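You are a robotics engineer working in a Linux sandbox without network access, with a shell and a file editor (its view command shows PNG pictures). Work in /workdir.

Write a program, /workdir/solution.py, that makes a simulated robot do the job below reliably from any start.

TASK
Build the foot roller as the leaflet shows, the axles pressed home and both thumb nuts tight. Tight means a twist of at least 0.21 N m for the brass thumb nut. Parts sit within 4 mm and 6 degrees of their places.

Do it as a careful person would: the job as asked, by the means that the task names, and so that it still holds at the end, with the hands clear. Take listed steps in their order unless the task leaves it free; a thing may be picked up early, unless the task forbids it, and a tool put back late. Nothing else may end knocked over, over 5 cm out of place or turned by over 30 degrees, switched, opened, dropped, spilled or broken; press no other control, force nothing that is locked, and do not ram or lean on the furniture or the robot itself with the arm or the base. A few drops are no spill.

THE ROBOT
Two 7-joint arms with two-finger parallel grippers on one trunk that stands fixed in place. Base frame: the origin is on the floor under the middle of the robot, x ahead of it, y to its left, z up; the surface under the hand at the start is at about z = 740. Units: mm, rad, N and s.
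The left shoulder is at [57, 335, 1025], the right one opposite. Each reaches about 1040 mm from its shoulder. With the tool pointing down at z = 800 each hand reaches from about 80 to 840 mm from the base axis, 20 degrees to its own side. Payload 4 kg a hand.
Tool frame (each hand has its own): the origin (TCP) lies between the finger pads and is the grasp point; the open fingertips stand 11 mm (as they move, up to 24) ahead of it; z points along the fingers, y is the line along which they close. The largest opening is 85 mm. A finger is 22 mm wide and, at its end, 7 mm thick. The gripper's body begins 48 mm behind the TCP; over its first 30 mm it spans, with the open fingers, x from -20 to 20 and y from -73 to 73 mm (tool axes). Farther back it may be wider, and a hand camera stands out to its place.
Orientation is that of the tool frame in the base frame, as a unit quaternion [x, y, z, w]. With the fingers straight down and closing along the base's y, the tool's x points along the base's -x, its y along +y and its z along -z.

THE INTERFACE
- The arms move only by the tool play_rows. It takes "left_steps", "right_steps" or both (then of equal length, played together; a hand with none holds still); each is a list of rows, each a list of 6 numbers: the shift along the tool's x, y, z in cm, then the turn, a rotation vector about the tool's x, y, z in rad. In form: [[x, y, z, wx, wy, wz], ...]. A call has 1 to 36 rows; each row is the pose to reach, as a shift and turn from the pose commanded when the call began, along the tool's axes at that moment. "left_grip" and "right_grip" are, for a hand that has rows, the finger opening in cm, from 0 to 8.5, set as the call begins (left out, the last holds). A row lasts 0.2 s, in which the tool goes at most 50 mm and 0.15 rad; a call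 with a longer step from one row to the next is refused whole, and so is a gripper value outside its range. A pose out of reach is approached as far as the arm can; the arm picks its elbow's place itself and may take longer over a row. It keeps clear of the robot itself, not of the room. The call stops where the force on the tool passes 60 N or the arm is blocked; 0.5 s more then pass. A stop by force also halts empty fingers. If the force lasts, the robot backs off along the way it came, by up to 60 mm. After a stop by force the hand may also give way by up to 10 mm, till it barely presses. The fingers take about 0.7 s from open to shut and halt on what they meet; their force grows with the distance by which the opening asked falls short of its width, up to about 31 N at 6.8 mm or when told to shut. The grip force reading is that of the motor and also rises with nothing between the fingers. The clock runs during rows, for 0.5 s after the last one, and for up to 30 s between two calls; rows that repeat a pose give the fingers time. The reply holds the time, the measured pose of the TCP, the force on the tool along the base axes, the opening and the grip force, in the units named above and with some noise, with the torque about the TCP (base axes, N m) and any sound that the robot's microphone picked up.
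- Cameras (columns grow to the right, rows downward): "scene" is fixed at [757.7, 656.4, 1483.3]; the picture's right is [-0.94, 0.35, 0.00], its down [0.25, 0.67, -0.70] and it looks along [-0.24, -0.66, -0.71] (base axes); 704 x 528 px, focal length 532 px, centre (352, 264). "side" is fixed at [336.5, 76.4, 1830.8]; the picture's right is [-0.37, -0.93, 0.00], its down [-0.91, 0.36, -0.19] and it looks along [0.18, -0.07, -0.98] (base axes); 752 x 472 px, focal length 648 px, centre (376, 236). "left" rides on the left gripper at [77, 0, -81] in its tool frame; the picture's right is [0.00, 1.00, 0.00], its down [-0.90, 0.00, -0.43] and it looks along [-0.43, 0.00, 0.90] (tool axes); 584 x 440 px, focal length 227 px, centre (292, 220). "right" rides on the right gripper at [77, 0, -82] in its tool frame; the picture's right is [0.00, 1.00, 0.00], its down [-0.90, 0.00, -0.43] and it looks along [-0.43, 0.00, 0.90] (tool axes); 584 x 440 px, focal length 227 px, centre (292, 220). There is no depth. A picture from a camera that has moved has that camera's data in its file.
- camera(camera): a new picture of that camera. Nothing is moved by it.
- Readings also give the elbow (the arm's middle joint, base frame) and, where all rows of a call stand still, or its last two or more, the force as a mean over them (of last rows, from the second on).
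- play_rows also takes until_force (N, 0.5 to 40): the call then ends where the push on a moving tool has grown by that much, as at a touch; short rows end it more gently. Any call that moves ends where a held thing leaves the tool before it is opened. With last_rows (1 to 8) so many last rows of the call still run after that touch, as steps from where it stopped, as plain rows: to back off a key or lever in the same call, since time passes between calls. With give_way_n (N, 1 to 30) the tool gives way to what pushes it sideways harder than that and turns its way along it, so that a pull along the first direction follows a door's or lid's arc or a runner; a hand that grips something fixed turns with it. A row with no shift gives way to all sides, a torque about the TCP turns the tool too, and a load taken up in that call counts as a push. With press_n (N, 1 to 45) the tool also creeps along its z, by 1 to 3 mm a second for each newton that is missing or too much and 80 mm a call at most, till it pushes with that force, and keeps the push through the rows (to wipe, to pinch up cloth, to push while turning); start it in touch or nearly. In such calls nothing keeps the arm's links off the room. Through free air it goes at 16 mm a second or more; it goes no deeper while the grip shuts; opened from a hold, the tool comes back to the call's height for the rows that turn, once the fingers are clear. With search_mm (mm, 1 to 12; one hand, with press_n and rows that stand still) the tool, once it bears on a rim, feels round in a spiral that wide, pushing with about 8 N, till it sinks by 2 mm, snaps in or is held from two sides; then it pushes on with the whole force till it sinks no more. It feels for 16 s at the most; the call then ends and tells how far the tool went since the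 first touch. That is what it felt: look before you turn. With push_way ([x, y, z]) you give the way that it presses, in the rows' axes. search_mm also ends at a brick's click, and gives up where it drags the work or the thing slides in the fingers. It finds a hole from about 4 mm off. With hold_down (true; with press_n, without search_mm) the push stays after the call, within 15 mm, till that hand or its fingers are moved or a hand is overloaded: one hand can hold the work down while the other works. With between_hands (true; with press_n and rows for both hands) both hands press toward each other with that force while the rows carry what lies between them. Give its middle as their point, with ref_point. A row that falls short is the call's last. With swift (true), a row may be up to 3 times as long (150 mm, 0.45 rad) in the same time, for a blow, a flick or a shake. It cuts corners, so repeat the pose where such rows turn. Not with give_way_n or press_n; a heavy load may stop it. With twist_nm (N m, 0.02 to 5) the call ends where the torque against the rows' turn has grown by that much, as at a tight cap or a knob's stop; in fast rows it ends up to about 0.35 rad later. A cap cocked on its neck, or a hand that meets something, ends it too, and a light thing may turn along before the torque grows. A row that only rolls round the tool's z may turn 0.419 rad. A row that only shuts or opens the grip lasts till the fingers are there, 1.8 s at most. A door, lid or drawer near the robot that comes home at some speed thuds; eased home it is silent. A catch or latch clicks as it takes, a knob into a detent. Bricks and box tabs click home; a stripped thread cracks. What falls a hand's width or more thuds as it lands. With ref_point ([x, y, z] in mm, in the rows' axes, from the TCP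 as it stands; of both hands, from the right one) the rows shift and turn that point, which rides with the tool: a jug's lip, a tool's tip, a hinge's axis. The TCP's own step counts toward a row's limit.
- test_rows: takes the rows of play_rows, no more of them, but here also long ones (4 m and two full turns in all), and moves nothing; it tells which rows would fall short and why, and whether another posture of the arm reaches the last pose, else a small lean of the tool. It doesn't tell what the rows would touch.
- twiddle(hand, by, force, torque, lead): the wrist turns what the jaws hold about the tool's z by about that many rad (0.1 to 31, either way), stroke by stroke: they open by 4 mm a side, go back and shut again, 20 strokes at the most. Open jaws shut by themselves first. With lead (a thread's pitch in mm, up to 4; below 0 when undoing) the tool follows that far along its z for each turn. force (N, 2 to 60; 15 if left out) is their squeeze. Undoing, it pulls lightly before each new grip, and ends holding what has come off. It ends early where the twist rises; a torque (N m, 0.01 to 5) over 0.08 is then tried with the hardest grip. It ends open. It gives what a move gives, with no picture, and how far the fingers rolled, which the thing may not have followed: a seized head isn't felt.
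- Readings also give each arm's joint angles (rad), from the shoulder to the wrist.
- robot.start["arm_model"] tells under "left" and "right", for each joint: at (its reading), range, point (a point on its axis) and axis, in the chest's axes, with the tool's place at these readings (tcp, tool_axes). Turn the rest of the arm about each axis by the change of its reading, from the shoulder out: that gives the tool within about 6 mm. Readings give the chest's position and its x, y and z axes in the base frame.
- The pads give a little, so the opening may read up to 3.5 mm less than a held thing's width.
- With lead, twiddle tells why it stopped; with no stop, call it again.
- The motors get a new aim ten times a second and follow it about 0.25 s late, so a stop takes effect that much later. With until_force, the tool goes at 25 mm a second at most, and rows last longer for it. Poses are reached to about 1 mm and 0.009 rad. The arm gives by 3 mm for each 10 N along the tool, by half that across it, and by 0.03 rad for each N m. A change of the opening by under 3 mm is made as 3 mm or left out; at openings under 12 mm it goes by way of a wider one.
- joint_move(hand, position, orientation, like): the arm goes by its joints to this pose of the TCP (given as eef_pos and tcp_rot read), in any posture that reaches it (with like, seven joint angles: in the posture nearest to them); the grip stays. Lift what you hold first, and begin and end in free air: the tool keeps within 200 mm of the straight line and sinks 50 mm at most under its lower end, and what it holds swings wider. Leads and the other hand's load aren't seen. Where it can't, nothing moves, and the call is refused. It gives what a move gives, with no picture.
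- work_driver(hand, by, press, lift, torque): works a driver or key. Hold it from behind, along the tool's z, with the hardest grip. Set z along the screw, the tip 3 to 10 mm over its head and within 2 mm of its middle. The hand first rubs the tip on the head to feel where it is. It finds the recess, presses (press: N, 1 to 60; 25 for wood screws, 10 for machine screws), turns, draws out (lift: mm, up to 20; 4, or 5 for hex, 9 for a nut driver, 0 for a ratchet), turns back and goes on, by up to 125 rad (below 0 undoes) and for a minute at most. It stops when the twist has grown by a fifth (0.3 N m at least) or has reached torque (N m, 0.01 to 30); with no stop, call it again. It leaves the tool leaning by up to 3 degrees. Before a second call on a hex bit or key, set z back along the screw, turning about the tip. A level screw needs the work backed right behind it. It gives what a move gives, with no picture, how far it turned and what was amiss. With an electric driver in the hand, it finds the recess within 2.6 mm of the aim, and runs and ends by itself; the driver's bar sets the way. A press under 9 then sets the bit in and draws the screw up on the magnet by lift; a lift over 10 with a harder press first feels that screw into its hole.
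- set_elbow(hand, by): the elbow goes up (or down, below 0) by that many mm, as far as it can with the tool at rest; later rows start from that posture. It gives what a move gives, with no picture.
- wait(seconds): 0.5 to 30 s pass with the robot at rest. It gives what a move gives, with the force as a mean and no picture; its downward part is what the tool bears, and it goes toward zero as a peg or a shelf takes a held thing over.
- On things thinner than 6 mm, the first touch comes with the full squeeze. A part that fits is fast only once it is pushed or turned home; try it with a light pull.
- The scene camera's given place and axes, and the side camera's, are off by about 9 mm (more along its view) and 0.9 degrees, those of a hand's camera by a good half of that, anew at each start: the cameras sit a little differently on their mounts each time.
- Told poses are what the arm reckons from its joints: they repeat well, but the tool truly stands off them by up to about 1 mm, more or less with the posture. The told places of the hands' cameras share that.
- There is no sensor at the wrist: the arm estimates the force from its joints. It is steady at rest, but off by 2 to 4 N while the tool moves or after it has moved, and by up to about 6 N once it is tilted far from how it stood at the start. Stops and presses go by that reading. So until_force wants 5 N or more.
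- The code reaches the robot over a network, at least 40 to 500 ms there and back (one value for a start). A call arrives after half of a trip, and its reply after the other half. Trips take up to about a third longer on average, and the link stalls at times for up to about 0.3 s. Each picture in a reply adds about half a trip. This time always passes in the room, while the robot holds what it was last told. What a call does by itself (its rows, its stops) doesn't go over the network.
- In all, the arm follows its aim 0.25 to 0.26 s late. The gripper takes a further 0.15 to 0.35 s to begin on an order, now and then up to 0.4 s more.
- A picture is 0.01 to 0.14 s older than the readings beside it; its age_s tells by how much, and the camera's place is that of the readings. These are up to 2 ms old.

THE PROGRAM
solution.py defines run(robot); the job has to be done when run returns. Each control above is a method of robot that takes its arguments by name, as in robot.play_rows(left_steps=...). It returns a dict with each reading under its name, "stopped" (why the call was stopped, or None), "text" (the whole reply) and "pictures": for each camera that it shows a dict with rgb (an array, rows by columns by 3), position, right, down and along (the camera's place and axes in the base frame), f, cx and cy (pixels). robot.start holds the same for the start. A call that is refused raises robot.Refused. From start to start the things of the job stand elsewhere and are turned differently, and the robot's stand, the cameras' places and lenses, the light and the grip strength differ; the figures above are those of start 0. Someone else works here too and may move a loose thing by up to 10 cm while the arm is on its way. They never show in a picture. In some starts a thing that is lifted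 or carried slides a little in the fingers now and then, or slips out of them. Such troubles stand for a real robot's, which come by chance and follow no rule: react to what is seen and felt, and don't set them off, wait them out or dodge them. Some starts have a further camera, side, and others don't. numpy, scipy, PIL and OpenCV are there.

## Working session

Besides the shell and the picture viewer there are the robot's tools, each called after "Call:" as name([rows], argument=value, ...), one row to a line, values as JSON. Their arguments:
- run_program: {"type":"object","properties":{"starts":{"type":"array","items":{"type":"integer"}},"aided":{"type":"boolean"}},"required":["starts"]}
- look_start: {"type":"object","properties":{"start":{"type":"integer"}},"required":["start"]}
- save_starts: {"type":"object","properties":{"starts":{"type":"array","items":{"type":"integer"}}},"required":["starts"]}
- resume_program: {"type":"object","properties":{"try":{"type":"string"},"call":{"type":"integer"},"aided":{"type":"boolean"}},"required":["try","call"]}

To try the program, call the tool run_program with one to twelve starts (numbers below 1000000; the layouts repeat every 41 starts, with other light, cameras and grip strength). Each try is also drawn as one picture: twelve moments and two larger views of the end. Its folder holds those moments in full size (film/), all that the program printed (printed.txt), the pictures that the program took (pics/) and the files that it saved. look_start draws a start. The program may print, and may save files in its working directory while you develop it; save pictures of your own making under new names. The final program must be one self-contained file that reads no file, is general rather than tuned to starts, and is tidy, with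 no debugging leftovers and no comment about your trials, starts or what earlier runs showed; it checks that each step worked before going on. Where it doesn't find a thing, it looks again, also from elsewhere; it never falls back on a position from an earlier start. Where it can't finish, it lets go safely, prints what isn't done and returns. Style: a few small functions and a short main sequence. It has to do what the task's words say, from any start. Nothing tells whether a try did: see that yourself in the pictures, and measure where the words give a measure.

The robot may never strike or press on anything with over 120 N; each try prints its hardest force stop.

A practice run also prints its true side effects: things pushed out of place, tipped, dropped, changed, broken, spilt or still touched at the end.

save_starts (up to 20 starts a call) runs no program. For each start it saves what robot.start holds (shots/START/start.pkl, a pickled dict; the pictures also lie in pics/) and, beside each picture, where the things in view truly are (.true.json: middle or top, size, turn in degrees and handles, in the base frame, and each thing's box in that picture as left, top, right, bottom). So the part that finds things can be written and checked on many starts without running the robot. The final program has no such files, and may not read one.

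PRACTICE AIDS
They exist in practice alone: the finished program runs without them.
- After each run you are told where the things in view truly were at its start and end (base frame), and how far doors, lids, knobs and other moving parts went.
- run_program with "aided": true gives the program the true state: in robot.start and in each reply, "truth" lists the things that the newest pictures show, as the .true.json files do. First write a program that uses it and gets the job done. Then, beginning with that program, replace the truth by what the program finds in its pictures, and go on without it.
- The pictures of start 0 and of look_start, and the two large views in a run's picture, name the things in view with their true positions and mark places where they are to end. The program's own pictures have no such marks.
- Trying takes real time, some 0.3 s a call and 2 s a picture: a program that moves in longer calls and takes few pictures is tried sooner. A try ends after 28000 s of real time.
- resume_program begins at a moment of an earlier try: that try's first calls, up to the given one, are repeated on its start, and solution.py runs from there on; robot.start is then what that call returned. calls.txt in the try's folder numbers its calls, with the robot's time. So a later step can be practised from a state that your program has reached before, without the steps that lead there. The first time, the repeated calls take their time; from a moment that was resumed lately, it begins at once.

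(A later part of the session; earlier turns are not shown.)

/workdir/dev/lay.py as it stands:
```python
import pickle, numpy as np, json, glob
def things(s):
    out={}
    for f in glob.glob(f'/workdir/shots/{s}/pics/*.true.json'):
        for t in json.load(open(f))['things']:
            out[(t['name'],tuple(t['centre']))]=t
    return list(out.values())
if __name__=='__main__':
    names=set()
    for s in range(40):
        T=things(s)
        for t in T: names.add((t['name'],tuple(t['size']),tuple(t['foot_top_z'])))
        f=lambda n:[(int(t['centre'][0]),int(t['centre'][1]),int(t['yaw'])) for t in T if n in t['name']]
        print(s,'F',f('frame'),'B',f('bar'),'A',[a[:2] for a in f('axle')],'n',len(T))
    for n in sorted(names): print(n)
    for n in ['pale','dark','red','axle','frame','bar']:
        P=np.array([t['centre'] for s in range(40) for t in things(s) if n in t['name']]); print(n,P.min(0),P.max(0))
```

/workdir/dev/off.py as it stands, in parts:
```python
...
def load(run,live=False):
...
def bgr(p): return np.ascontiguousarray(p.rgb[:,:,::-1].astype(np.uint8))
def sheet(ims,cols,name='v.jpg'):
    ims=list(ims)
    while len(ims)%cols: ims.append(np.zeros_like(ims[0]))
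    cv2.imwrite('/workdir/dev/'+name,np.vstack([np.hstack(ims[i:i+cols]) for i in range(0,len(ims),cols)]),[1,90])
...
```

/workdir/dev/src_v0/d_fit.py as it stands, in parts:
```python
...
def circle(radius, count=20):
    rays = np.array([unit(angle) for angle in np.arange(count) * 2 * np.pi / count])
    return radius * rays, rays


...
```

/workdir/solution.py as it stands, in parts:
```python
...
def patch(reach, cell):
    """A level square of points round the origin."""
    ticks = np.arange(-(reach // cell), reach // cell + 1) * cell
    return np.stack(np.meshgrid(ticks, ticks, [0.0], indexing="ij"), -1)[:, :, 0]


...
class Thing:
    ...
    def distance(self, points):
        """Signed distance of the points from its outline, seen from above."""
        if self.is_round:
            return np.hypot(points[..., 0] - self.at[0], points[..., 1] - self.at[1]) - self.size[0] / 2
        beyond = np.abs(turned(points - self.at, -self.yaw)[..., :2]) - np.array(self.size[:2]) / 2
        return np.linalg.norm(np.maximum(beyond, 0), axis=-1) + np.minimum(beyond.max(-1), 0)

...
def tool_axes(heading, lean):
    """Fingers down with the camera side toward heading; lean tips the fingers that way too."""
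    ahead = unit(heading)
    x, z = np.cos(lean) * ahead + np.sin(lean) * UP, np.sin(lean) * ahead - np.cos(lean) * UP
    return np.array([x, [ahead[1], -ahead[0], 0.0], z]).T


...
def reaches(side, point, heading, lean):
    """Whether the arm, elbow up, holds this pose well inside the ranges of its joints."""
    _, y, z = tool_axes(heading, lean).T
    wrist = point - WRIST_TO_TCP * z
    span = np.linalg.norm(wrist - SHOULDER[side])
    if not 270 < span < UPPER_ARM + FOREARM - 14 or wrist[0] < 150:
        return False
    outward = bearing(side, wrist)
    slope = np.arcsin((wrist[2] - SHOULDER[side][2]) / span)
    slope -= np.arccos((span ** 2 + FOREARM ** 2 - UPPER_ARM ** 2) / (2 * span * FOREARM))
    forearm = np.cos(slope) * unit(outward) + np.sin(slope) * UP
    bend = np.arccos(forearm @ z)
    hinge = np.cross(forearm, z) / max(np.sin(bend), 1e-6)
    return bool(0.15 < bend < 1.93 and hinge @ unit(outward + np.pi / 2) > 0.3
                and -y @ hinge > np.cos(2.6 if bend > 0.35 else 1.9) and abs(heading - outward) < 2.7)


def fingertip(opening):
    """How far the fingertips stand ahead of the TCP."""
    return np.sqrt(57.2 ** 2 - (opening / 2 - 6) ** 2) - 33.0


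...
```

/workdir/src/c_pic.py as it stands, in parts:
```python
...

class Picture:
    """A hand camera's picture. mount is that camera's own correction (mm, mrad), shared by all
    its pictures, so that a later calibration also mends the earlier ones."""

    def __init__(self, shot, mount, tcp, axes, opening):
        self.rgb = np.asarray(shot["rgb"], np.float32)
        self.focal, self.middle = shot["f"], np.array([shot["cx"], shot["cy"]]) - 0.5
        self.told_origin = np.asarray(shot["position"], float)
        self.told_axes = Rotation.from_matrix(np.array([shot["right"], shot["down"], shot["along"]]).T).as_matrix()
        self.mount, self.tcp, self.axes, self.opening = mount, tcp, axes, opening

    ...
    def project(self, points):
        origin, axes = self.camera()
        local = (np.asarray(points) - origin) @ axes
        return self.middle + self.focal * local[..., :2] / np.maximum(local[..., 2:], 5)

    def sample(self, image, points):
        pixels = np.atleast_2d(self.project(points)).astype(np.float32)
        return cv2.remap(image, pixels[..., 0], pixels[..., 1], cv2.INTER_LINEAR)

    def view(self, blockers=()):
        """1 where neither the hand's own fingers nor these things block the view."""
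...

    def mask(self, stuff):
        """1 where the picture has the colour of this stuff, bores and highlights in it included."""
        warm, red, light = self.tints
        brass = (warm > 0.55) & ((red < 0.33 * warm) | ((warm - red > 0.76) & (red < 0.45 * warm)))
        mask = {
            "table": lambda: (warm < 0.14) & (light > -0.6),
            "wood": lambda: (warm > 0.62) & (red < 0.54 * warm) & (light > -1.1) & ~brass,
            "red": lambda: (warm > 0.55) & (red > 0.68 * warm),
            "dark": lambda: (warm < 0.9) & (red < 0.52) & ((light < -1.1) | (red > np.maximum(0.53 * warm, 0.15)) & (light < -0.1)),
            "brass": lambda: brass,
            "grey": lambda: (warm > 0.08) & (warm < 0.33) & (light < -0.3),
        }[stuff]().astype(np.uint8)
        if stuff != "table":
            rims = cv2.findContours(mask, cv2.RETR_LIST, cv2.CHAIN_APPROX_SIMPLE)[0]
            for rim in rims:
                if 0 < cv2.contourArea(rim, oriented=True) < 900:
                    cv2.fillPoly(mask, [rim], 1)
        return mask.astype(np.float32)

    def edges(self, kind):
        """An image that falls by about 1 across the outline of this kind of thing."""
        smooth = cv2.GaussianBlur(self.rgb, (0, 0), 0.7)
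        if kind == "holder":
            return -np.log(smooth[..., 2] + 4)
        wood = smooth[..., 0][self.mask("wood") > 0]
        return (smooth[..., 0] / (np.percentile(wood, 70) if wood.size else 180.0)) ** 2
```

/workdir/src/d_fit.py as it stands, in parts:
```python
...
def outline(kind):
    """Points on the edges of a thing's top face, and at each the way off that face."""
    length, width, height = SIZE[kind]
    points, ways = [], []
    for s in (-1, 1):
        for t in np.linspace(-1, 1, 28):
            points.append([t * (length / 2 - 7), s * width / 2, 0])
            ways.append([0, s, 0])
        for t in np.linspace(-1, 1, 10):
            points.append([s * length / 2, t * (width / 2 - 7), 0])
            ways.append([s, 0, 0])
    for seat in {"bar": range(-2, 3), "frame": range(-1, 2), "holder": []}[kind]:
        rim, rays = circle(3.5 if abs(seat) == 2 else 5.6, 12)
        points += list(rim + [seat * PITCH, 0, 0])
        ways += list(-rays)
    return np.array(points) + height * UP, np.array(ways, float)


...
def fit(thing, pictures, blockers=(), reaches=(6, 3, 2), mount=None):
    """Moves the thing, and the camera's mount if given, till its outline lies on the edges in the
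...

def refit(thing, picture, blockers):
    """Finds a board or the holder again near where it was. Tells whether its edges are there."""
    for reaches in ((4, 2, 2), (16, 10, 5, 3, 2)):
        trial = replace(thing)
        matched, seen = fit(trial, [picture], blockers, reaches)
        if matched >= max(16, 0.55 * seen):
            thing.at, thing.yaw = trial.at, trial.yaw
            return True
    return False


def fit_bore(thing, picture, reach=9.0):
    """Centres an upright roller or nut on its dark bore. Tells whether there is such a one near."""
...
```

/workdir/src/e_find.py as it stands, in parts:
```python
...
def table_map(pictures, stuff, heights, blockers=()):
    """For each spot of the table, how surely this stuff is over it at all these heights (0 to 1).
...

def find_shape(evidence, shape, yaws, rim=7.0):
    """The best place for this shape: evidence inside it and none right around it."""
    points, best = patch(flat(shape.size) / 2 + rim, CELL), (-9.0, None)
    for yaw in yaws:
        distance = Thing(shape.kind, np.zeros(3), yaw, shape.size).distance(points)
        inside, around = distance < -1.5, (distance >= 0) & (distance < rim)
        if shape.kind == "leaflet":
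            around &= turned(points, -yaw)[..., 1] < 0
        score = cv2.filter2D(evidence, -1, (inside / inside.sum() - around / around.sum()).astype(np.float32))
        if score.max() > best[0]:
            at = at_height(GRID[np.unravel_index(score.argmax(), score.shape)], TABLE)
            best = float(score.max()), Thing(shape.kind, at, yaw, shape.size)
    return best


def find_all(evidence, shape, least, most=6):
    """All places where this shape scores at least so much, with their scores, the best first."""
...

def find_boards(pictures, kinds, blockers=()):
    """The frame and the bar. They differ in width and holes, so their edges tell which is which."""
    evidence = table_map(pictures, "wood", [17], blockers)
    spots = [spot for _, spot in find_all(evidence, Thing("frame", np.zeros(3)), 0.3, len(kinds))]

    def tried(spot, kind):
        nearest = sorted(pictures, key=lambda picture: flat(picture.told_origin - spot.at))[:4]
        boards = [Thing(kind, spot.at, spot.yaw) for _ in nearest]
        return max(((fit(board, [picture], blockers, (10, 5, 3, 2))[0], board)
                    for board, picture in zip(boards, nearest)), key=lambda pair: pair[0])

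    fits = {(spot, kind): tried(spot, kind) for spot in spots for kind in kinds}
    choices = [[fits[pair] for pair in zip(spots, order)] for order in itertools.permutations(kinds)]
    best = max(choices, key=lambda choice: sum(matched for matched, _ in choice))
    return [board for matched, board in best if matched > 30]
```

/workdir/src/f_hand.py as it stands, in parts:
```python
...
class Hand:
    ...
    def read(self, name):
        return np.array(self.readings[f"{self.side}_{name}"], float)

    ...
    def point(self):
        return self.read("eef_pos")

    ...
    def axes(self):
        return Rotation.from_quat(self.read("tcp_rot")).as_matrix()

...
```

View /workdir/runs/012_start16/film.png

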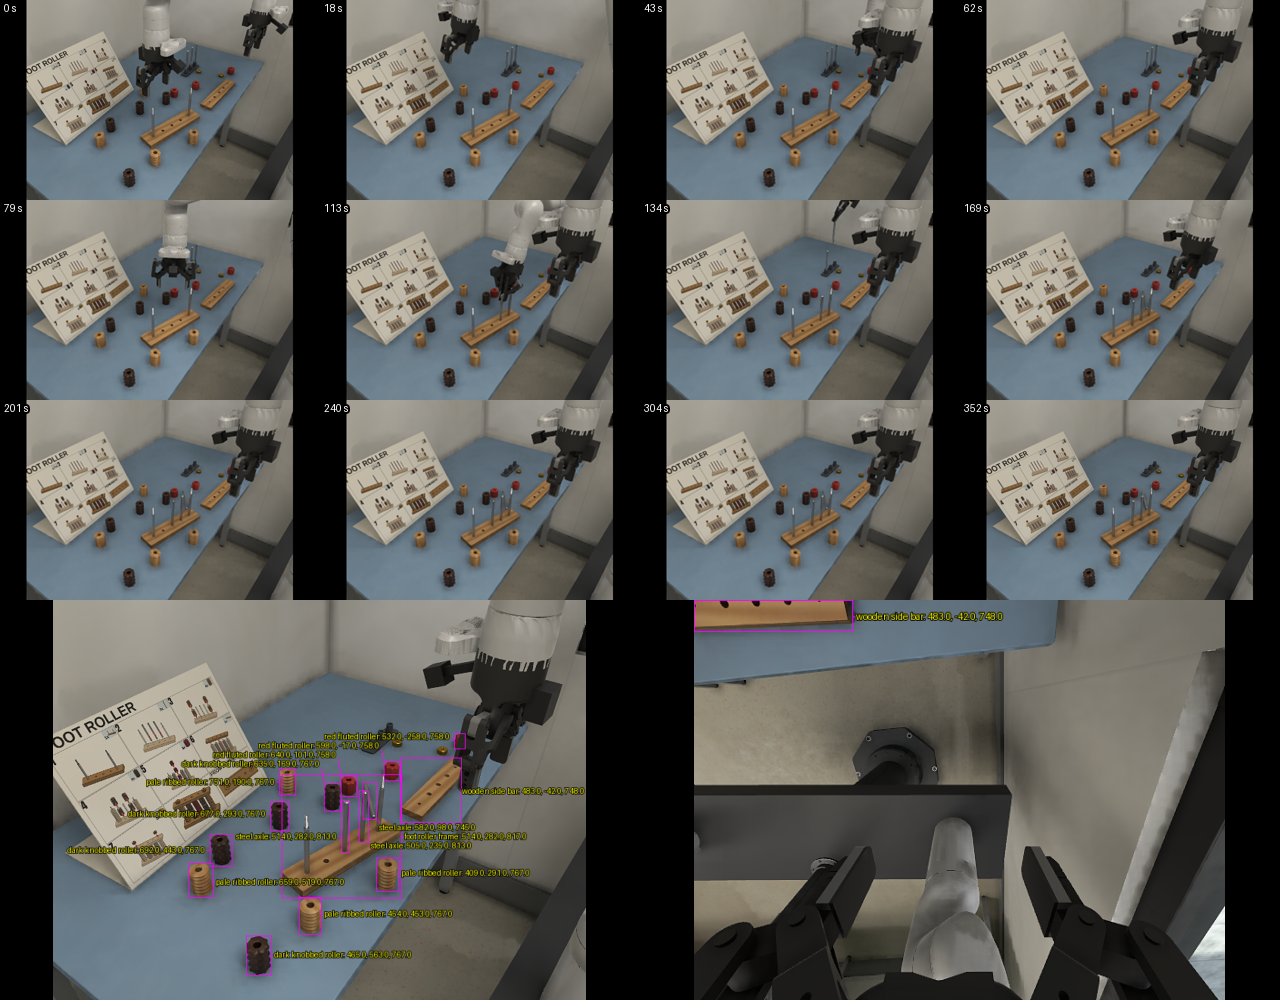

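```bash
cd /workdir && cp -r src dev/src_v1 && cat > src/a_head.py <<'E'
"""Builds the foot roller of the leaflet with two arms and their hand cameras.

The hands survey the table and calibrate their cameras on a wooden board. Then every part is
looked at again, picked, measured in the fingers, brought to its seat and checked there. After
any trouble the table is surveyed anew; a part that has fallen over is stood up first.
Lengths are in mm and angles in rad, in the base frame unless a comment says otherwise.
"""
import itertools
from dataclasses import dataclass, field, replace
from functools import cached_property, lru_cache

import cv2
import numpy as np
from scipy.optimize import least_squares, minimize
from scipy.spatial.transform import Rotation

# ---------------------------------------------------------------- the kit and the robot

TABLE = 740.0
UP = np.array([0.0, 0.0, 1.0])
SIZE = {  # length, width, height
    "frame": (260, 64, 18), "post": (10, 10, 155), "bar": (260, 52, 16), "axle": (10, 10, 133),
    "pale": (35, 35, 54), "dark": (35, 35, 54), "red": (35, 35, 36), "nut": (27, 27, 12),
    "holder": (148, 40, 8), "socket": (18, 18, 42), "leaflet": (420, 195, 265),
}
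STEPS = {  # the leaflet's steps in their order: kind of part, its seats, parts on each seat
    "axle": ((-1, 0, 1), 1), "pale": ((-2, 2), 2), "dark": ((-1, 1), 2), "red": ((0,), 3),
    "bar": ((0,), 1), "nut": ((-2, 2), 1),
}
ROLLERS = ("pale", "dark", "red")
BORED = ROLLERS + ("nut",)
COLOUR = {"frame": "wood", "bar": "wood", "pale": "wood", "dark": "dark", "red": "red", "nut": "brass",
          "axle": "steel", "post": "steel"}
PITCH, SOCKET_PITCH = 47.0, 50.0  # between the seats of the frame (-2 to 2) and of the holder
AXLE_FOOT, BAR_FOOT, POST_TOP = TABLE + 6, TABLE + 127, TABLE + 155
NUT_FOOT, NUT_TRAVEL = TABLE + 149, 6.0  # a nut on the start of its thread, and its way down to the bar
NUT_TORQUE = 0.3                  # N m

GRIP_HEIGHT = {"pale": 32, "dark": 32, "red": 14, "nut": 2, "bar": 2, "axle": 100}  # fingertips over the foot
TRAVEL = POST_TOP + 12            # on the way, an empty hand stays over the posts
CARRY = TABLE + 62                # and a load over the rollers on the table
LEANS = (0.0, 0.15, -0.15, 0.3, -0.3, 0.45, -0.45, 0.6, 0.75)
SHOULDER = {"left": np.array([57.0, 335.0, 1025.0]), "right": np.array([57.0, -335.0, 1025.0])}
UPPER_ARM, FOREARM, WRIST_TO_TCP = 421.0, 314.5, 309.5


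class Trouble(Exception):
    """A step did not go as it should."""


class Moved(Trouble):
    """A part is not as it was last seen, and the hand has touched nothing."""


E
cat > src/b_geom.py <<'E'
# ---------------------------------------------------------------- geometry

def unit(angle):
    return np.array([np.cos(angle), np.sin(angle), 0.0])


def wrap(angle, period=2 * np.pi):
    return (angle + period / 2) % period - period / 2


def flat(vector):
    return float(np.hypot(vector[0], vector[1]))


def at_height(point, z):
    """The point, or the pose, at another height."""
    return np.r_[point[:2], z, point[3:]]


def turned(points, yaw):
    return points @ np.array([unit(yaw), unit(yaw + np.pi / 2), UP])


def tool_axes(heading, lean):
    """Fingers down with the camera side toward heading; lean tips the fingers that way too."""
    ahead = unit(heading)
    x, z = np.cos(lean) * ahead + np.sin(lean) * UP, np.sin(lean) * ahead - np.cos(lean) * UP
    return np.array([x, [ahead[1], -ahead[0], 0.0], z]).T


@lru_cache(maxsize=None)
def rays(count):
    """Level directions all round."""
    return np.array([unit(angle) for angle in np.arange(count) * 2 * np.pi / count])


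def patch(reach, cell):
    """A level square of points round the origin."""
    ticks = np.arange(-(reach // cell), reach // cell + 1) * cell
    return np.stack(np.meshgrid(ticks, ticks, [0.0], indexing="ij"), -1)[:, :, 0]


def surface(box, cell=8.0):
    """Points on a box that is given by its x, y and z ranges."""
    ticks = [np.linspace(a, b, int(abs(b - a) / cell) + 2) for a, b in box]
    grid = np.stack(np.meshgrid(*ticks, indexing="ij"), -1)
    inner = np.zeros(grid.shape[:3], bool)
    inner[1:-1, 1:-1, 1:-1] = True
    return grid[~inner]


def spaced(poses, step):
    """Poses at equal steps along this line of poses. A radian of turn counts as 320 mm."""
    legs = np.diff(poses, axis=0)
    lengths = np.maximum(np.linalg.norm(legs[:, :3], axis=1), 320 * np.linalg.norm(legs[:, 3:], axis=1))
    way = np.r_[0, np.cumsum(lengths + 1e-6)]
    ticks = np.linspace(0, way[-1], int(way[-1] / step) + 2)
    return np.array([np.interp(ticks, way, column) for column in np.transpose(poses)]).T


def on_side(kind):
    """The size of a part that lies on its side."""
    length, width, height = SIZE[kind]
    return (height, width, length) if length == width else (length, height, width)


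@dataclass(eq=False)
class Thing:
    """A box or a cylinder, and the parts that ride on it, placed along its own axes."""
    kind: str
    at: np.ndarray                # the middle of its underside
    yaw: float = 0.0
    size: tuple = None
    pitch: float = 0.0            # how steeply it rises along its length
    parts: list = field(default_factory=list)

    def __post_init__(self):
        self.at, self.size = np.array(self.at, float), self.size or SIZE[self.kind]

    @property
    def is_round(self):
        return self.size[0] == self.size[1]

    @property
    def is_lying(self):
        return self.size == on_side(self.kind)

    @property
    def is_fallen(self):
        return self.is_lying or self.pitch != 0

    @property
    def top(self):
        return self.at[2] + self.size[2] + self.size[0] / 2 * abs(np.sin(self.pitch))

    @property
    def middle(self):
        return self.at - self.size[2] / 2 * tool_axes(self.yaw, self.pitch)[:, 2]

    def place(self, along, across=0.0, up=0.0):
        return self.at + turned(np.array([along, across, up]), self.yaw)

    def pieces(self):
        return [self] + [Thing(part.kind, self.place(*part.at), self.yaw, part.size) for part in self.parts]

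    def distance(self, points):
        """Signed distance of the points from its outline, seen from above."""
        if self.is_round:
            return np.hypot(points[..., 0] - self.at[0], points[..., 1] - self.at[1]) - self.size[0] / 2
        half = np.array([self.size[0] * np.cos(self.pitch), self.size[1]]) / 2
        beyond = np.abs(turned(points - self.at, -self.yaw)[..., :2]) - half
        return np.linalg.norm(np.maximum(beyond, 0), axis=-1) + np.minimum(beyond.max(-1), 0)

    def corners(self):
        local = np.array(list(itertools.product((-1, 1), repeat=3)))
        if SIZE[self.kind][0] == SIZE[self.kind][1]:
            local = np.r_[rays(12) - UP, rays(12) + UP][:, ::-1 if self.is_lying else 1]
        return self.middle + (local * self.size / 2) @ tool_axes(self.yaw, self.pitch).T

    def points(self):
        local = surface([(-side / 2, side / 2) for side in self.size])
        return self.middle + local @ tool_axes(self.yaw, self.pitch).T


# ---------------------------------------------------------------- arm, gripper and ways to hold a part

def bearing(side, point):
    return float(np.arctan2(point[1] - SHOULDER[side][1], point[0] - SHOULDER[side][0]))


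def reaches(side, pose):
    """Whether the arm, elbow up, holds this pose well inside the ranges of its joints.
    A pose is the TCP's x, y and z, a heading and a lean."""
    _, y, z = tool_axes(*pose[3:]).T
    wrist = pose[:3] - WRIST_TO_TCP * z
    span = np.linalg.norm(wrist - SHOULDER[side])
    if not 270 < span < UPPER_ARM + FOREARM - 14 or wrist[0] < 150:
        return False
    outward = bearing(side, wrist)
    slope = np.arcsin((wrist[2] - SHOULDER[side][2]) / span)
    slope -= np.arccos((span ** 2 + FOREARM ** 2 - UPPER_ARM ** 2) / (2 * span * FOREARM))
    forearm = np.cos(slope) * unit(outward) + np.sin(slope) * UP
    bend = np.arccos(forearm @ z)
    hinge = np.cross(forearm, z) / max(np.sin(bend), 1e-6)
    return bool(0.15 < bend < 1.93 and hinge @ unit(outward + np.pi / 2) > 0.3
                and -y @ hinge > np.cos(2.6 if bend > 0.35 else 1.9) and abs(pose[3] - outward) < 2.7)


def fingertip(opening):
    """How far the fingertips stand ahead of the TCP."""
    return np.sqrt(57.2 ** 2 - (opening / 2 - 6) ** 2) - 33.0


def gripper_boxes(opening):
    """The hand as boxes in its tool frame."""
    half, tip = opening / 2, fingertip(opening)
    wide = max(68, half + 33)
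    boxes = [((-20, 20), (-wide, wide), (-105, -50)), ((-36, 36), (-36, 36), (-260, -105)),
             ((-56, -29), (-15, 15), (-124, -85)), ((64, 102), (-15, 15), (-122, -84)),
             ((36, 70), (-6, 6), (-128, -105)), ((36, 85), (-47, 47), (-176, -134))]
    for s in (-1, 1):
        boxes += [((-11, 11), (s * half, s * (half + 7)), (tip - 6, tip)),
                  ((-11, 11), (s * half, s * (half + 14)), (tip - 39, tip - 6)),
                  ((-16, 16), (s * half, s * min(half + 42, 76)), (-50, tip - 39))]
    return boxes


@lru_cache(maxsize=None)
def gripper_points(opening):
    """Points on the hand and the wrist, in the tool frame."""
    wrist = surface(((-50, 50), (-50, 50), (-360, -240)), 14)
    return np.concatenate([wrist] + [surface(box) for box in gripper_boxes(opening)])


@dataclass(eq=False)
class Hold:
    """How a part sits in a hand."""
    kind: str
    size: tuple
    lean: float                   # the hand's lean at which the part is level
    middle: np.ndarray            # in the tool frame
    yaw: float                    # against the hand's heading
    width: float
    opening: float                # of the fingers as they come and go
    cost: float

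    def pose(self, part, heading, height=None):
        """The pose near this heading that holds the part where it is, or with its underside at this height."""
        if not part.is_round:
            heading += wrap(part.yaw - self.yaw - heading, np.pi)
        lean = self.lean + part.pitch * np.cos(heading - part.yaw)
        lift = 0 if height is None else height - part.at[2]
        return np.r_[part.middle + lift * UP - tool_axes(heading, lean) @ self.middle, heading, lean]

    def stood_up(self):
        """The same grip on a lying cylinder, with the hand tipped so that it stands. None if that is too far."""
        if self.size == SIZE[self.kind][::-1] and self.lean < -0.4 and abs(self.yaw) < 1:
            return replace(self, size=SIZE[self.kind], lean=self.lean + np.pi / 2)


def hold_of(part, lean, along=0.0, yaw=0.0, gap=14.0):
    """The hold at this lean, so far from the middle of the part; with a yaw, by its ends."""
    width, (ahead, _, up) = part.size[0 if yaw else 1], tool_axes(0, lean)
    aside = np.clip(14 * np.sin(lean), -9, 9)
    height = (1.2 if part.is_lying else GRIP_HEIGHT[part.kind]) + (11 - abs(aside)) * abs(np.sin(lean))
    middle = np.array([-aside, 0, fingertip(width)]) + (part.size[2] / 2 - height) * up - along * ahead
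    cost = 2 * lean ** 2 + abs(along) / 25 + (14 - gap) / 4
    return Hold(part.kind, part.size, lean, middle, yaw, width, width + gap, cost)


def holds(part):
    """The ways to take a part as it stands or lies."""
    leans, alongs = (0.0, 0.3, -0.3, -0.45, 0.6, -0.6) if part.is_lying else LEANS, [0.0]
    if part.size[0] > 100:
        alongs = [0.0, 25.0, -25.0, 45.0, -45.0]
    elif part.is_lying and part.kind in ROLLERS:
        alongs = [part.size[0] / 7]
    ways = [hold_of(part, lean, along, gap=gap) for lean in leans for along in alongs for gap in (14.0, 6.0)]
    if part.is_lying and part.size[0] < 60:
        ways += [hold_of(part, lean, yaw=np.pi / 2) for lean in (0.0, 0.3, -0.3, 0.6)]
    return ways


E
python3 - <<'E'
import re
s=open('/workdir/src/c_pic.py').read()
s=s.replace("self.mount, self.tcp, self.axes, self.opening = mount, tcp, axes, opening","self.mount, self.tcp, self.axes, self.opening, self.masks = mount, tcp, axes, opening, {}")
a=s.index("    def mask(self, stuff):"); b=s.index("    def edges(self, kind):")
s=s[:a]+'''    def mask(self, stuff):
        """1 where the picture has the colour of this stuff, bores and highlights in it included."""
        if stuff not in self.masks:
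            mask = shows(stuff, *self.tints).astype(np.uint8)
            if stuff == "steel":
                mask = cv2.morphologyEx(mask, cv2.MORPH_OPEN, np.ones((3, 3)))
            if stuff != "table":
                rims = cv2.findContours(mask, cv2.RETR_LIST, cv2.CHAIN_APPROX_SIMPLE)[0]
                cv2.fillPoly(mask, [rim for rim in rims if 0 < cv2.contourArea(rim, oriented=True) < 900], 1)
            self.masks[stuff] = mask
        return self.masks[stuff].astype(np.float32)

'''+s[b:]
s=s.replace('''class Picture:''','''def shows(stuff, warm, red, light):
    """Where these tints are those of the stuff."""
    brass = (warm > 0.55) & ((red < 0.33 * warm) | ((warm - red > 0.76) & (red < 0.45 * warm)))
    brown = (red > np.maximum(0.53 * warm, 0.15)) & (light < -0.1)
    return {
        "table": (warm < 0.14) & (light > -0.6),
        "wood": (warm > 0.62) & (red < 0.54 * warm) & (light > -1.1) & ~brass,
        "red": (warm > 0.55) & (red > 0.68 * warm),
        "dark": (warm < 0.9) & (red < 0.52) & ((light < -1.1) | brown),
        "brass": brass,
        "grey": (warm > 0.08) & (warm < 0.33) & (light < -0.3),
        "steel": (warm > 0.16) & (warm < 0.5) & (light > -0.25),
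    }[stuff]


class Picture:''')
open('/workdir/src/c_pic.py','w').write(s)
E
cat src/c_pic.py | head -70
```

```text
# ---------------------------------------------------------------- pictures

def shows(stuff, warm, red, light):
    """Where these tints are those of the stuff."""
    brass = (warm > 0.55) & ((red < 0.33 * warm) | ((warm - red > 0.76) & (red < 0.45 * warm)))
    brown = (red > np.maximum(0.53 * warm, 0.15)) & (light < -0.1)
    return {
        "table": (warm < 0.14) & (light > -0.6),
        "wood": (warm > 0.62) & (red < 0.54 * warm) & (light > -1.1) & ~brass,
        "red": (warm > 0.55) & (red > 0.68 * warm),
        "dark": (warm < 0.9) & (red < 0.52) & ((light < -1.1) | brown),
        "brass": brass,
        "grey": (warm > 0.08) & (warm < 0.33) & (light < -0.3),
        "steel": (warm > 0.16) & (warm < 0.5) & (light > -0.25),
    }[stuff]


class Picture:
    """A hand camera's picture. mount is that camera's own correction (mm, mrad), shared by all
    its pictures, so that a later calibration also mends the earlier ones."""

    def __init__(self, shot, mount, tcp, axes, opening):
        self.rgb = np.asarray(shot["rgb"], np.float32)
        self.focal, self.middle = shot["f"], np.array([shot["cx"], shot["cy"]]) - 0.5
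        self.told_origin = np.asarray(shot["position"], float)
        self.told_axes = Rotation.from_matrix(np.array([shot["right"], shot["down"], shot["along"]]).T).as_matrix()
        self.mount, self.tcp, self.axes, self.opening, self.masks = mount, tcp, axes, opening, {}

    def camera(self):
        turn = cv2.Rodrigues(self.mount[3:] / 1000)[0]
        return self.told_origin + self.told_axes @ self.mount[:3], self.told_axes @ turn

    def project(self, points):
        origin, axes = self.camera()
        local = (np.asarray(points) - origin) @ axes
        return self.middle + self.focal * local[..., :2] / np.maximum(local[..., 2:], 5)

    def sample(self, image, points):
        pixels = np.atleast_2d(self.project(points)).astype(np.float32)
        return cv2.remap(image, pixels[..., 0], pixels[..., 1], cv2.INTER_LINEAR)

    def view(self, blockers=()):
        """1 where neither the hand's own fingers nor these things block the view."""
        mask = np.ones(self.rgb.shape[:2], np.float32)
        fingers = [self.tcp + np.array(list(itertools.product(*box))) @ self.axes.T
                   for box in gripper_boxes(self.opening) if max(box[2]) > -60]
        for corners in fingers + [thing.corners() for thing in blockers]:
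            cv2.fillConvexPoly(mask, cv2.convexHull(self.project(corners).astype(np.int32)), 0)
        return cv2.erode(mask, np.ones((7, 7), np.uint8))

    @cached_property
    def tints(self):
        """Log ratios red/blue and red/green and log brightness, all against the blue table top."""
        logs = np.log(cv2.GaussianBlur(self.rgb, (0, 0), 1.0) + 4)
        lit = logs[logs[..., 2] > np.percentile(logs[..., 2], 40)]
        warmth = lit[:, 0] - lit[:, 2]
        logs = logs - np.median(lit[warmth <= np.percentile(warmth, 20)], axis=0)
        return logs[..., 0] - logs[..., 2], logs[..., 0] - logs[..., 1], logs.mean(-1)

    def mask(self, stuff):
        """1 where the picture has the colour of this stuff, bores and highlights in it included."""
        if stuff not in self.masks:
            mask = shows(stuff, *self.tints).astype(np.uint8)
            if stuff == "steel":
                mask = cv2.morphologyEx(mask, cv2.MORPH_OPEN, np.ones((3, 3)))
            if stuff != "table":
                rims = cv2.findContours(mask, cv2.RETR_LIST, cv2.CHAIN_APPROX_SIMPLE)[0]
                cv2.fillPoly(mask, [rim for rim in rims if 0 < cv2.contourArea(rim, oriented=True) < 900], 1)
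            self.masks[stuff] = mask
        return self.masks[stuff].astype(np.float32)
```

```bash
cd /workdir && python3 - <<'E'
s=open('src/d_fit.py').read()
s=s.replace('''        rim, rays = circle(3.5 if abs(seat) == 2 else 5.6, 12)
        points += list(rim + [seat * PITCH, 0, 0])
        ways += list(-rays)
''','''        points += list((3.5 if abs(seat) == 2 else 5.6) * rays(12) + [seat * PITCH, 0, 0])
        ways += list(-rays(12))
''')
a=s.index("def refit(")
s=s[:a]+'''def refit(thing, pictures, blockers):
    """Finds a board or the holder again near where it was. Tells whether its edges are there."""
    for reaches in ((4, 2, 2), (16, 10, 5, 3, 2)):
        trial = replace(thing)
        matched, seen = fit(trial, pictures, blockers, reaches)
        if matched >= max(16, 0.55 * seen):
            thing.at, thing.yaw = trial.at, trial.yaw
            return True
    return False


def fit_top(thing, picture, shifts=9.0):
    """Moves an upright part to where its dark bore, or an axle's bright end, shows best: by one of
    the shifts, or level and at most so far. Tells whether it shows there."""
    if np.isscalar(shifts):
        shifts = patch(shifts, 0.3)[np.linalg.norm(patch(shifts, 0.3), axis=-1) < shifts]
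    radius, sunk = {"axle": (4.8, 0.0), "nut": (3.1, 0.5)}.get(thing.kind, (5.8, 1.4))
    middles, toward = at_height(thing.at, thing.top - sunk) + shifts, picture.told_origin - thing.at
    image, ways, face = -np.log(picture.rgb[..., 0] + 15), rays(24), radius + 4
    if thing.kind == "axle":
        image, face = np.log(picture.rgb[..., ::2].min(-1) + 15), radius / 2
        ways = ways[ways @ toward < 0.5 * flat(toward) + 10]
    rings = [picture.sample(image, middles[:, None] + (radius + off) * ways).mean(1) for off in (-1.8, -0.6, 0.6, 1.8)]
    score = (rings[0] + rings[1] - rings[2] - rings[3]) / 2
    colour = picture.sample(picture.mask(COLOUR[thing.kind]), middles[score.argmax()] + face * rays(16)).mean()
    found = score.max() > 0.2 and colour > 0.4
    if found:
        thing.at = thing.at + shifts[score.argmax()]
    return found


# ---------------------------------------------------------------- poses from silhouettes

def lookalikes(kind, known):
    return [piece for piece in known if COLOUR.get(piece.kind) in (COLOUR[kind], None)]


def evidence(thing, picture, known):
    """1 where the picture has the thing's colour, -1 where it has not, 0 where known things leave it open."""
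    mask, hiding = picture.mask(COLOUR[thing.kind]), [piece for piece in known if piece.top > thing.at[2] + 1]
    return mask * picture.view(lookalikes(thing.kind, known)) - (1 - mask) * picture.view(hiding)


def taken_in(thing, picture, image):
    """The sum of the image over the thing's silhouette."""
    hull = cv2.convexHull(picture.project(thing.corners()).astype(np.float32))[:, 0]
    low, high = np.maximum([hull.min(0) - 2, hull.max(0) + 3], 0).astype(int)
    window = image[low[1]:high[1], low[0]:high[0]]
    if not window.size:
        return 0.0
    shape = np.zeros(window.shape, np.uint8)
    cv2.fillConvexPoly(shape, np.round((hull - low) * 16).astype(np.int32), 255, cv2.LINE_AA, 4)
    return float((window * shape).sum()) / 255


def cover(thing, pictures, known):
    """From -1 to 1, how well the pictures show the thing's colour where it is. 0 if it is hidden."""
    layers = [(picture, evidence(thing, picture, known)) for picture in pictures]
    seen = sum(taken_in(thing, picture, np.abs(image)) for picture, image in layers)
    return sum(taken_in(thing, *layer) for layer in layers) / (seen + 60)


def fit_shape(thing, layers, free=3):
    """Changes the first so many of x, y, yaw, z and pitch till the silhouettes take in the most evidence.
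    Returns that sum and the thing in its new pose."""
    def moved(values):
        x, y, yaw, z, pitch = np.r_[values, np.zeros(5 - free)] / [1, 1, thing.size[0] / 2, 1, thing.size[0] / 2]
        return replace(thing, at=thing.at + [x, y, z], yaw=thing.yaw + yaw, pitch=thing.pitch + pitch)

    best = minimize(lambda values: -sum(taken_in(moved(values), *layer) for layer in layers), np.zeros(free),
                    method="Nelder-Mead",
                    options={"initial_simplex": 7 * np.eye(free + 1, free) - 1.5, "xatol": 0.2, "fatol": np.inf})
    return -best.fun, moved(best.x)


def fit_stray(rough, pictures, known):
    """How a part near this rough place stands, lies or leans. None if there is no such part."""
    kind, layers = rough.kind, [(picture, evidence(rough, picture, known)) for picture in pictures]
    levels = [TABLE] + [piece.top for piece in known if piece.kind in ("frame", "bar") and piece.distance(rough.at) < 15]
    turns = np.arange(0, np.pi, np.pi / 4) if rough.is_round else [0.0]
    ways = [(SIZE[kind], 0.0)] + [(on_side(kind), turn) for turn in turns]
    score, part = max((fit_shape(Thing(kind, at_height(rough.at, z), rough.yaw + turn, size), layers)
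                       for z in levels for size, turn in ways), key=lambda pair: pair[0])
    if not part.is_round:
        better, tilted = max((fit_shape(replace(part, pitch=pitch), layers, 5) for pitch in (-0.25, 0.0, 0.25)),
                             key=lambda pair: pair[0])
        if better > 1.06 * score and abs(tilted.pitch) * part.size[0] > 6:
            tilted.at[2] += max(0, TABLE - tilted.corners()[:, 2].min())
            score, part = better, tilted
    area = sum(taken_in(part, picture, picture.view()) for picture in pictures)
    return part if score > 0.25 * area and cover(part, pictures, known) > 0.4 else None


'''
open('src/d_fit.py','w').write(s)

s=open('src/e_find.py').read()
s=s.replace("evidence","votes").replace("The best place for this shape: votes inside it","The best place for this shape: votes inside it")
a=s.index("def find_boards(")
s=s[:a]+'''def nearest(pictures, thing, count):
    return sorted(pictures, key=lambda picture: flat(picture.told_origin - thing.at))[:count]


def find_boards(pictures, kinds, blockers, level=TABLE):
    """The frame and the bar. They differ in width and holes, so their edges tell which is which."""
    votes = table_map(pictures, "wood", [level + 17 - TABLE], blockers)
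    spots = [spot for _, spot in find_all(votes, Thing("frame", np.zeros(3)), 0.3, len(kinds))]

    def tried(spot, kind):
        boards = {picture: Thing(kind, at_height(spot.at, level), spot.yaw) for picture in nearest(pictures, spot, 4)}
        return max(((fit(board, [picture], blockers, (10, 5, 3, 2))[0], board) for picture, board in boards.items()),
                   key=lambda pair: pair[0])

    fits = {(spot, kind): tried(spot, kind) for spot in spots for kind in kinds}
    choices = [[fits[pair] for pair in zip(spots, order)] for order in itertools.permutations(kinds)]
    best = max(choices, key=lambda choice: sum(matched for matched, _ in choice))
    return [board for matched, board in best if matched > 30]


'''
open('src/e_find.py','w').write(s)
E
cat > dev/t10.py <<'E'
# axle top disc: error against the holder / frame fit, in pick views, mount views (in hand) and survey views
import sys; sys.path.insert(0,'dev')
from off import *
for run in sorted(glob.glob('runs/012_*'))[:12]:
    name=os.path.basename(run); P,m=load(name,live=True); out=[]
    T0={}
    for p in P[:16]:
        for t in p.truth or []:
            if 'axle' in t['name']: T0[tuple(t['centre'])]=t
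    for c in T0:
        r=[]
        for p in nearest(P[:16],Thing('axle',c),3):
            a=Thing('axle',[c[0],c[1],AXLE_FOOT]); ok=fit_top(a,p); r.append(f"{flat(a.at-np.array(c)):.1f}" if ok else '-')
        out.append('/'.join(r))
    out.append('| pick')
    for p in P[16:28]:
        if p.tag.startswith('pick') and p.tcp[2]>915 and p.opening<30:
            t=min((t for t in p.truth if 'axle' in t['name']),key=lambda t:flat(np.array(t['centre'])-p.tcp)); c=np.array(t['centre'])
            a=Thing('axle',[c[0],c[1],AXLE_FOOT]); ok=fit_top(a,p); out.append(f"{(a.at-c)[:2].round(1)}" if ok else '-')
    out.append('| hand')
    for p in P[16:30]:
        if p.opening<13 and p.opening>6:
            lean=float(np.arctan2(p.axes[2,0],-p.axes[2,2])); h=hold_of(Thing('axle',[0,0,0]),lean)
            a=Thing('axle',p.tcp+p.axes@h.middle-66.5*UP); z=a.at.copy()
            if p.tag.startswith('pick'): ok=fit_top(a,p,5.0); out.append(f"p{(p.axes.T@(a.at-z))[:2].round(1)}" if ok else 'p-')
            else: ok=fit_top(a,p,np.arange(-20,3,.5)[:,None]*UP); out.append(f"m{(a.at-z)[2]:.1f}" if ok else 'm-')
    out.append('| empty')
    for p in P[-8:][:0]: pass
    print(name[9:],' '.join(out))
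E
python3 dev/t10.py
```

```text
0 3.1/-/- 0.7/-/- -/6.3/- | pick [ 1.2 -1.5] [ 0.9 -0.6] [ 1.8 -0.9] | hand p- m- p- m- p- m1.5 | empty
1 -/1.6/- -/1.5/- -/-/- | pick - - | hand p- m- p- m- m- m- m2.5 m- | empty
11 -/-/1.1 -/-/1.2 -/-/- | pick [0.9 0. ] [1.2 0.9] [0.9 0.6] | hand p[ 0.8 -0.7] m- p[-4.8 -0.3] m- p- m- | empty
15 -/5.4/3.9 -/-/2.7 1.3/1.7/2.8 | pick - [2.7 1.2] [1.5 2.7] | hand p- m0.0 p- m2.5 p- m2.5 | empty
16 -/1.9/- 5.8/-/2.6 2.2/-/- | pick [1.2 0.6] [ 0.3 -0.6] - | hand p- m-9.0 p- m-4.0 p- | empty
2 1.5/-/6.3 2.8/-/6.4 -/-/- | pick - - - | hand p- m2.5 p- m- p- m- | empty
22 -/-/- 0.9/-/4.9 0.8/-/6.7 | pick [2.1 0. ] [1.5 0.3] [1.8 0. ] | hand p- m- p- m- p- m- | empty
28 1.2/1.2/- -/1.2/- -/1.3/- | pick [0.9 0.3] [ 1.2 -1.2] [ 1.2 -0.6] | hand p- m- p[-2.   1.9] m- p[-1.3  0. ] m- | empty
34 -/0.8/- 1.5/-/- -/1.7/- | pick [ 0.9 -0.3] [1.8 0.6] [1.5 0. ] | hand p[-3.   0.2] m- p- m- p- m- | empty
36 2.7/2.7/- 2.1/-/- 2.1/-/- | pick - [2.1 1.8] | hand p- m- p- | empty
6 0.9/0.7/- 0.7/0.3/- 2.4/-/2.0 | pick [0.9 0.9] [ 1.8 -0.3] | hand p- m- p- | empty
9 1.2/-/- 1.1/-/- 1.3/-/- | pick [ 0.6 -0.3] [ 0.6 -0.9] [ 0.6 -1.2] | hand p- m- p[-4.4  0.7] m2.5 p- m2.5 | empty
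```

```bash
cd /workdir && cat > dev/t11.py <<'E'
import sys; sys.path.insert(0,'dev')
from off import *
def crop(p,at,r=14,n=130):
    c=p.project(at); rr=r*p.focal/np.linalg.norm(p.told_origin-at); s=n/2/rr
    M=np.array([[s,0,n/2-s*c[0]],[0,s,n/2-s*c[1]]]); im=cv2.warpAffine(bgr(p),M,(n,n),flags=cv2.INTER_CUBIC)
    for q in p.project(at+5*rays(8)): cv2.circle(im,tuple(np.round((q-c)*s+n/2).astype(int)),1,(0,255,0),-1)
    return im
ims=[]
for s in (0,1,2,15,16,22,36,11):
    P,m=load(f'012_start{s}',live=True); row=[]
    T0={tuple(t['centre']):t for p in P[:16] for t in p.truth or [] if 'axle' in t['name']}
    c=list(T0)[0]
    for p in nearest(P[:16],Thing('axle',c),3): row.append(crop(p,np.r_[c[:2],879.]))
    k=0
    for p in P[16:28]:
        if p.tag.startswith('pick') and p.tcp[2]>915 and p.opening<30 and k<2:
            t=min((t for t in p.truth if 'axle' in t['name']),key=lambda t:flat(np.array(t['centre'])-p.tcp)); row.append(crop(p,np.r_[t['centre'][:2],879.])); k+=1
    for p in P[16:30]:
        if 6<p.opening<13:
            lean=float(np.arctan2(p.axes[2,0],-p.axes[2,2])); h=hold_of(Thing('axle',[0,0,0]),lean)
            row.append(crop(p,p.tcp+p.axes@h.middle+66.5*UP))
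    row=(row+[np.zeros_like(row[0])]*9)[:9]; ims+=row
sheet(ims,9)
E
python3 dev/t11.py
```

```text
(no output)
```

View /workdir/dev/v.jpg

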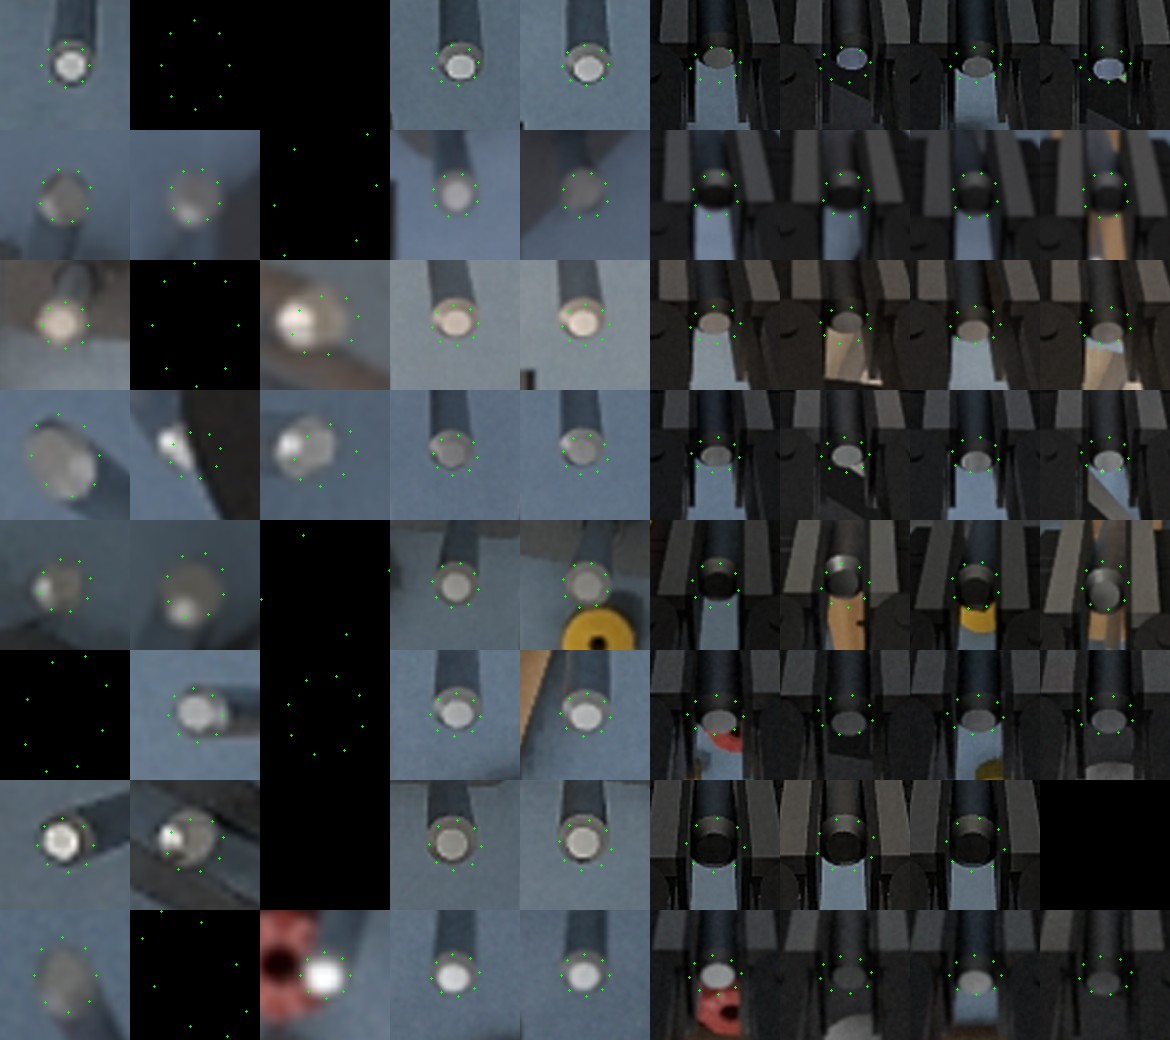

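```bash
cd /workdir && python3 - <<'E'
s=open('src/d_fit.py').read()
a=s.index("def fit_top("); b=s.index("# ---------------------------------------------------------------- poses from silhouettes")
s=s[:a]+'''def fit_bore(thing, picture, shifts):
    """Moves an upright roller or nut by the shift at which its dark bore shows best. Tells whether it shows."""
    radius, chamfer = (3.1, 0.5) if thing.kind == "nut" else (5.8, 1.4)
    middles, shade = at_height(thing.at, thing.top - chamfer) + shifts, np.log(picture.rgb[..., 0] + 15)
    score = sum(np.sign(off) * picture.sample(shade, middles[:, None] + (radius + off) * rays(24)).mean(1)
                for off in (-1.8, -0.6, 0.6, 1.8)) / 2
    face = middles[score.argmax()] + (radius + 4) * rays(16)
    found = score.max() > 0.2 and picture.sample(picture.mask(COLOUR[thing.kind]), face).mean() > 0.4
    if found:
        thing.at = thing.at + shifts[score.argmax()]
    return found


def shaft_contrast(axle, pictures):
    """How well an upright axle, which mirrors its surroundings, stands out from both its sides."""
    contrasts = []
    for picture in pictures:
        side = unit(np.arctan2(*(picture.told_origin - axle.at)[1::-1]) + np.pi / 2)
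        grid = axle.at + np.linspace(65, 131, 12)[:, None, None] * UP + np.arange(-12, 13)[:, None] * side
        if picture.sample(picture.view(), grid).mean() > 0.9:
            colours = np.log(picture.sample(picture.rgb, grid) + 10)
            steps = [np.linalg.norm(colours[:, 8:17] - flank, axis=-1) for flank in (colours[:, :9], colours[:, 16:])]
            contrasts.append(np.median(np.minimum(*steps), axis=0).max())
    return np.median(contrasts) if contrasts else 0.0


'''+s[b:]
open('src/d_fit.py','w').write(s)
s=open('src/b_geom.py').read()
s=s.replace('''def surface(box''','''@lru_cache(maxsize=None)
def around(reach):
    """Fine level shifts up to this length."""
    shifts = patch(reach, 0.3)
    return shifts[np.linalg.norm(shifts, axis=-1) <= reach]


def surface(box''')
open('src/b_geom.py','w').write(s)
E
cat > dev/t10.py <<'E'
import sys; sys.path.insert(0,'dev')
from off import *
for run in sorted(glob.glob('runs/012_*'))[:12]:
    name=os.path.basename(run); P,m=load(name,live=True); out=[]
    T0={tuple(t['centre']):t for p in P[:16] for t in p.truth or [] if 'axle' in t['name']}
    A=[Thing('axle',[c[0],c[1],AXLE_FOOT]) for c in T0]
    out+=[f"{shaft_contrast(a,nearest(P[:8],a,5)):.2f}" for a in A]
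    out.append('| pick')
    for p in P[16:28]:
        if p.tag.startswith('pick') and p.tcp[2]>915 and p.opening<30:
            a=min(A,key=lambda a:flat(a.at-p.tcp)); out.append(f"{shaft_contrast(a,[p]):.2f}")
    L=[p for p in P[20:] if p.tag.startswith('overlook')][-8:]
    out.append('| later'); out+=[f"{shaft_contrast(a,nearest(L,a,5)):.2f}" for a in A] if L else []
    if L:
        t=[t for p in L for t in p.truth if 'frame' in t['name']][0]; F=Thing('frame',np.r_[t['centre'][:2],TABLE],np.radians(t['yaw']))
        out.append('| frame'); out+=[f"{shaft_contrast(a,nearest(L,a,5)):.2f}" for a in [Thing('axle',F.place(k*PITCH,up=6)) for k in (-1,0,1)]]
    print(name[9:],' '.join(out))
E
python3 dev/t10.py
```

```text
0 0.52 0.55 0.61 | pick 0.94 0.91 0.77 | later 0.03 0.05 0.03 | frame 0.36 0.32 0.48
1 0.31 0.38 0.55 | pick 0.51 0.25 | later 0.13 0.23 0.51 | frame 0.11 0.63 0.02
11 0.44 0.41 0.41 | pick 0.82 0.88 0.55 | later 0.09 0.03 0.03 | frame 0.89 0.67 0.28
15 0.37 0.33 0.44 | pick 0.97 0.86 0.65 | later 0.13 0.10 0.02 | frame 0.83 0.59 0.75
16 0.32 0.43 0.50 | pick 0.47 0.23 0.25 | later 0.19 0.26 0.26 | frame 0.05 0.57 0.54
2 0.33 0.31 0.41 | pick 0.88 0.86 0.68 | later 0.28 0.05 0.04 | frame 0.38 0.33 0.30
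22 0.29 0.35 0.80 | pick 0.96 0.75 0.80 | later 0.32 0.07 0.26 | frame 0.41 0.46 0.52
28 0.40 0.42 0.42 | pick 0.85 0.93 0.85 | later 0.21 0.03 0.04 | frame 0.36 0.41 0.44
34 0.31 0.43 0.46 | pick 0.91 0.89 0.74 | later 0.30 0.25 0.01 | frame 0.38 0.43 0.41
36 0.47 0.45 0.39 | pick 0.49 0.72 | later 0.17 0.16 0.11 | frame 0.13 0.44 0.21
6 0.93 0.36 0.47 | pick 1.07 0.70 | later 0.27 0.24 0.04 | frame 0.24 0.52 0.45
9 0.21 0.25 0.70 | pick 0.69 0.78 0.86 | later 0.05 0.00 0.03 | frame 0.33 0.10 0.15
```

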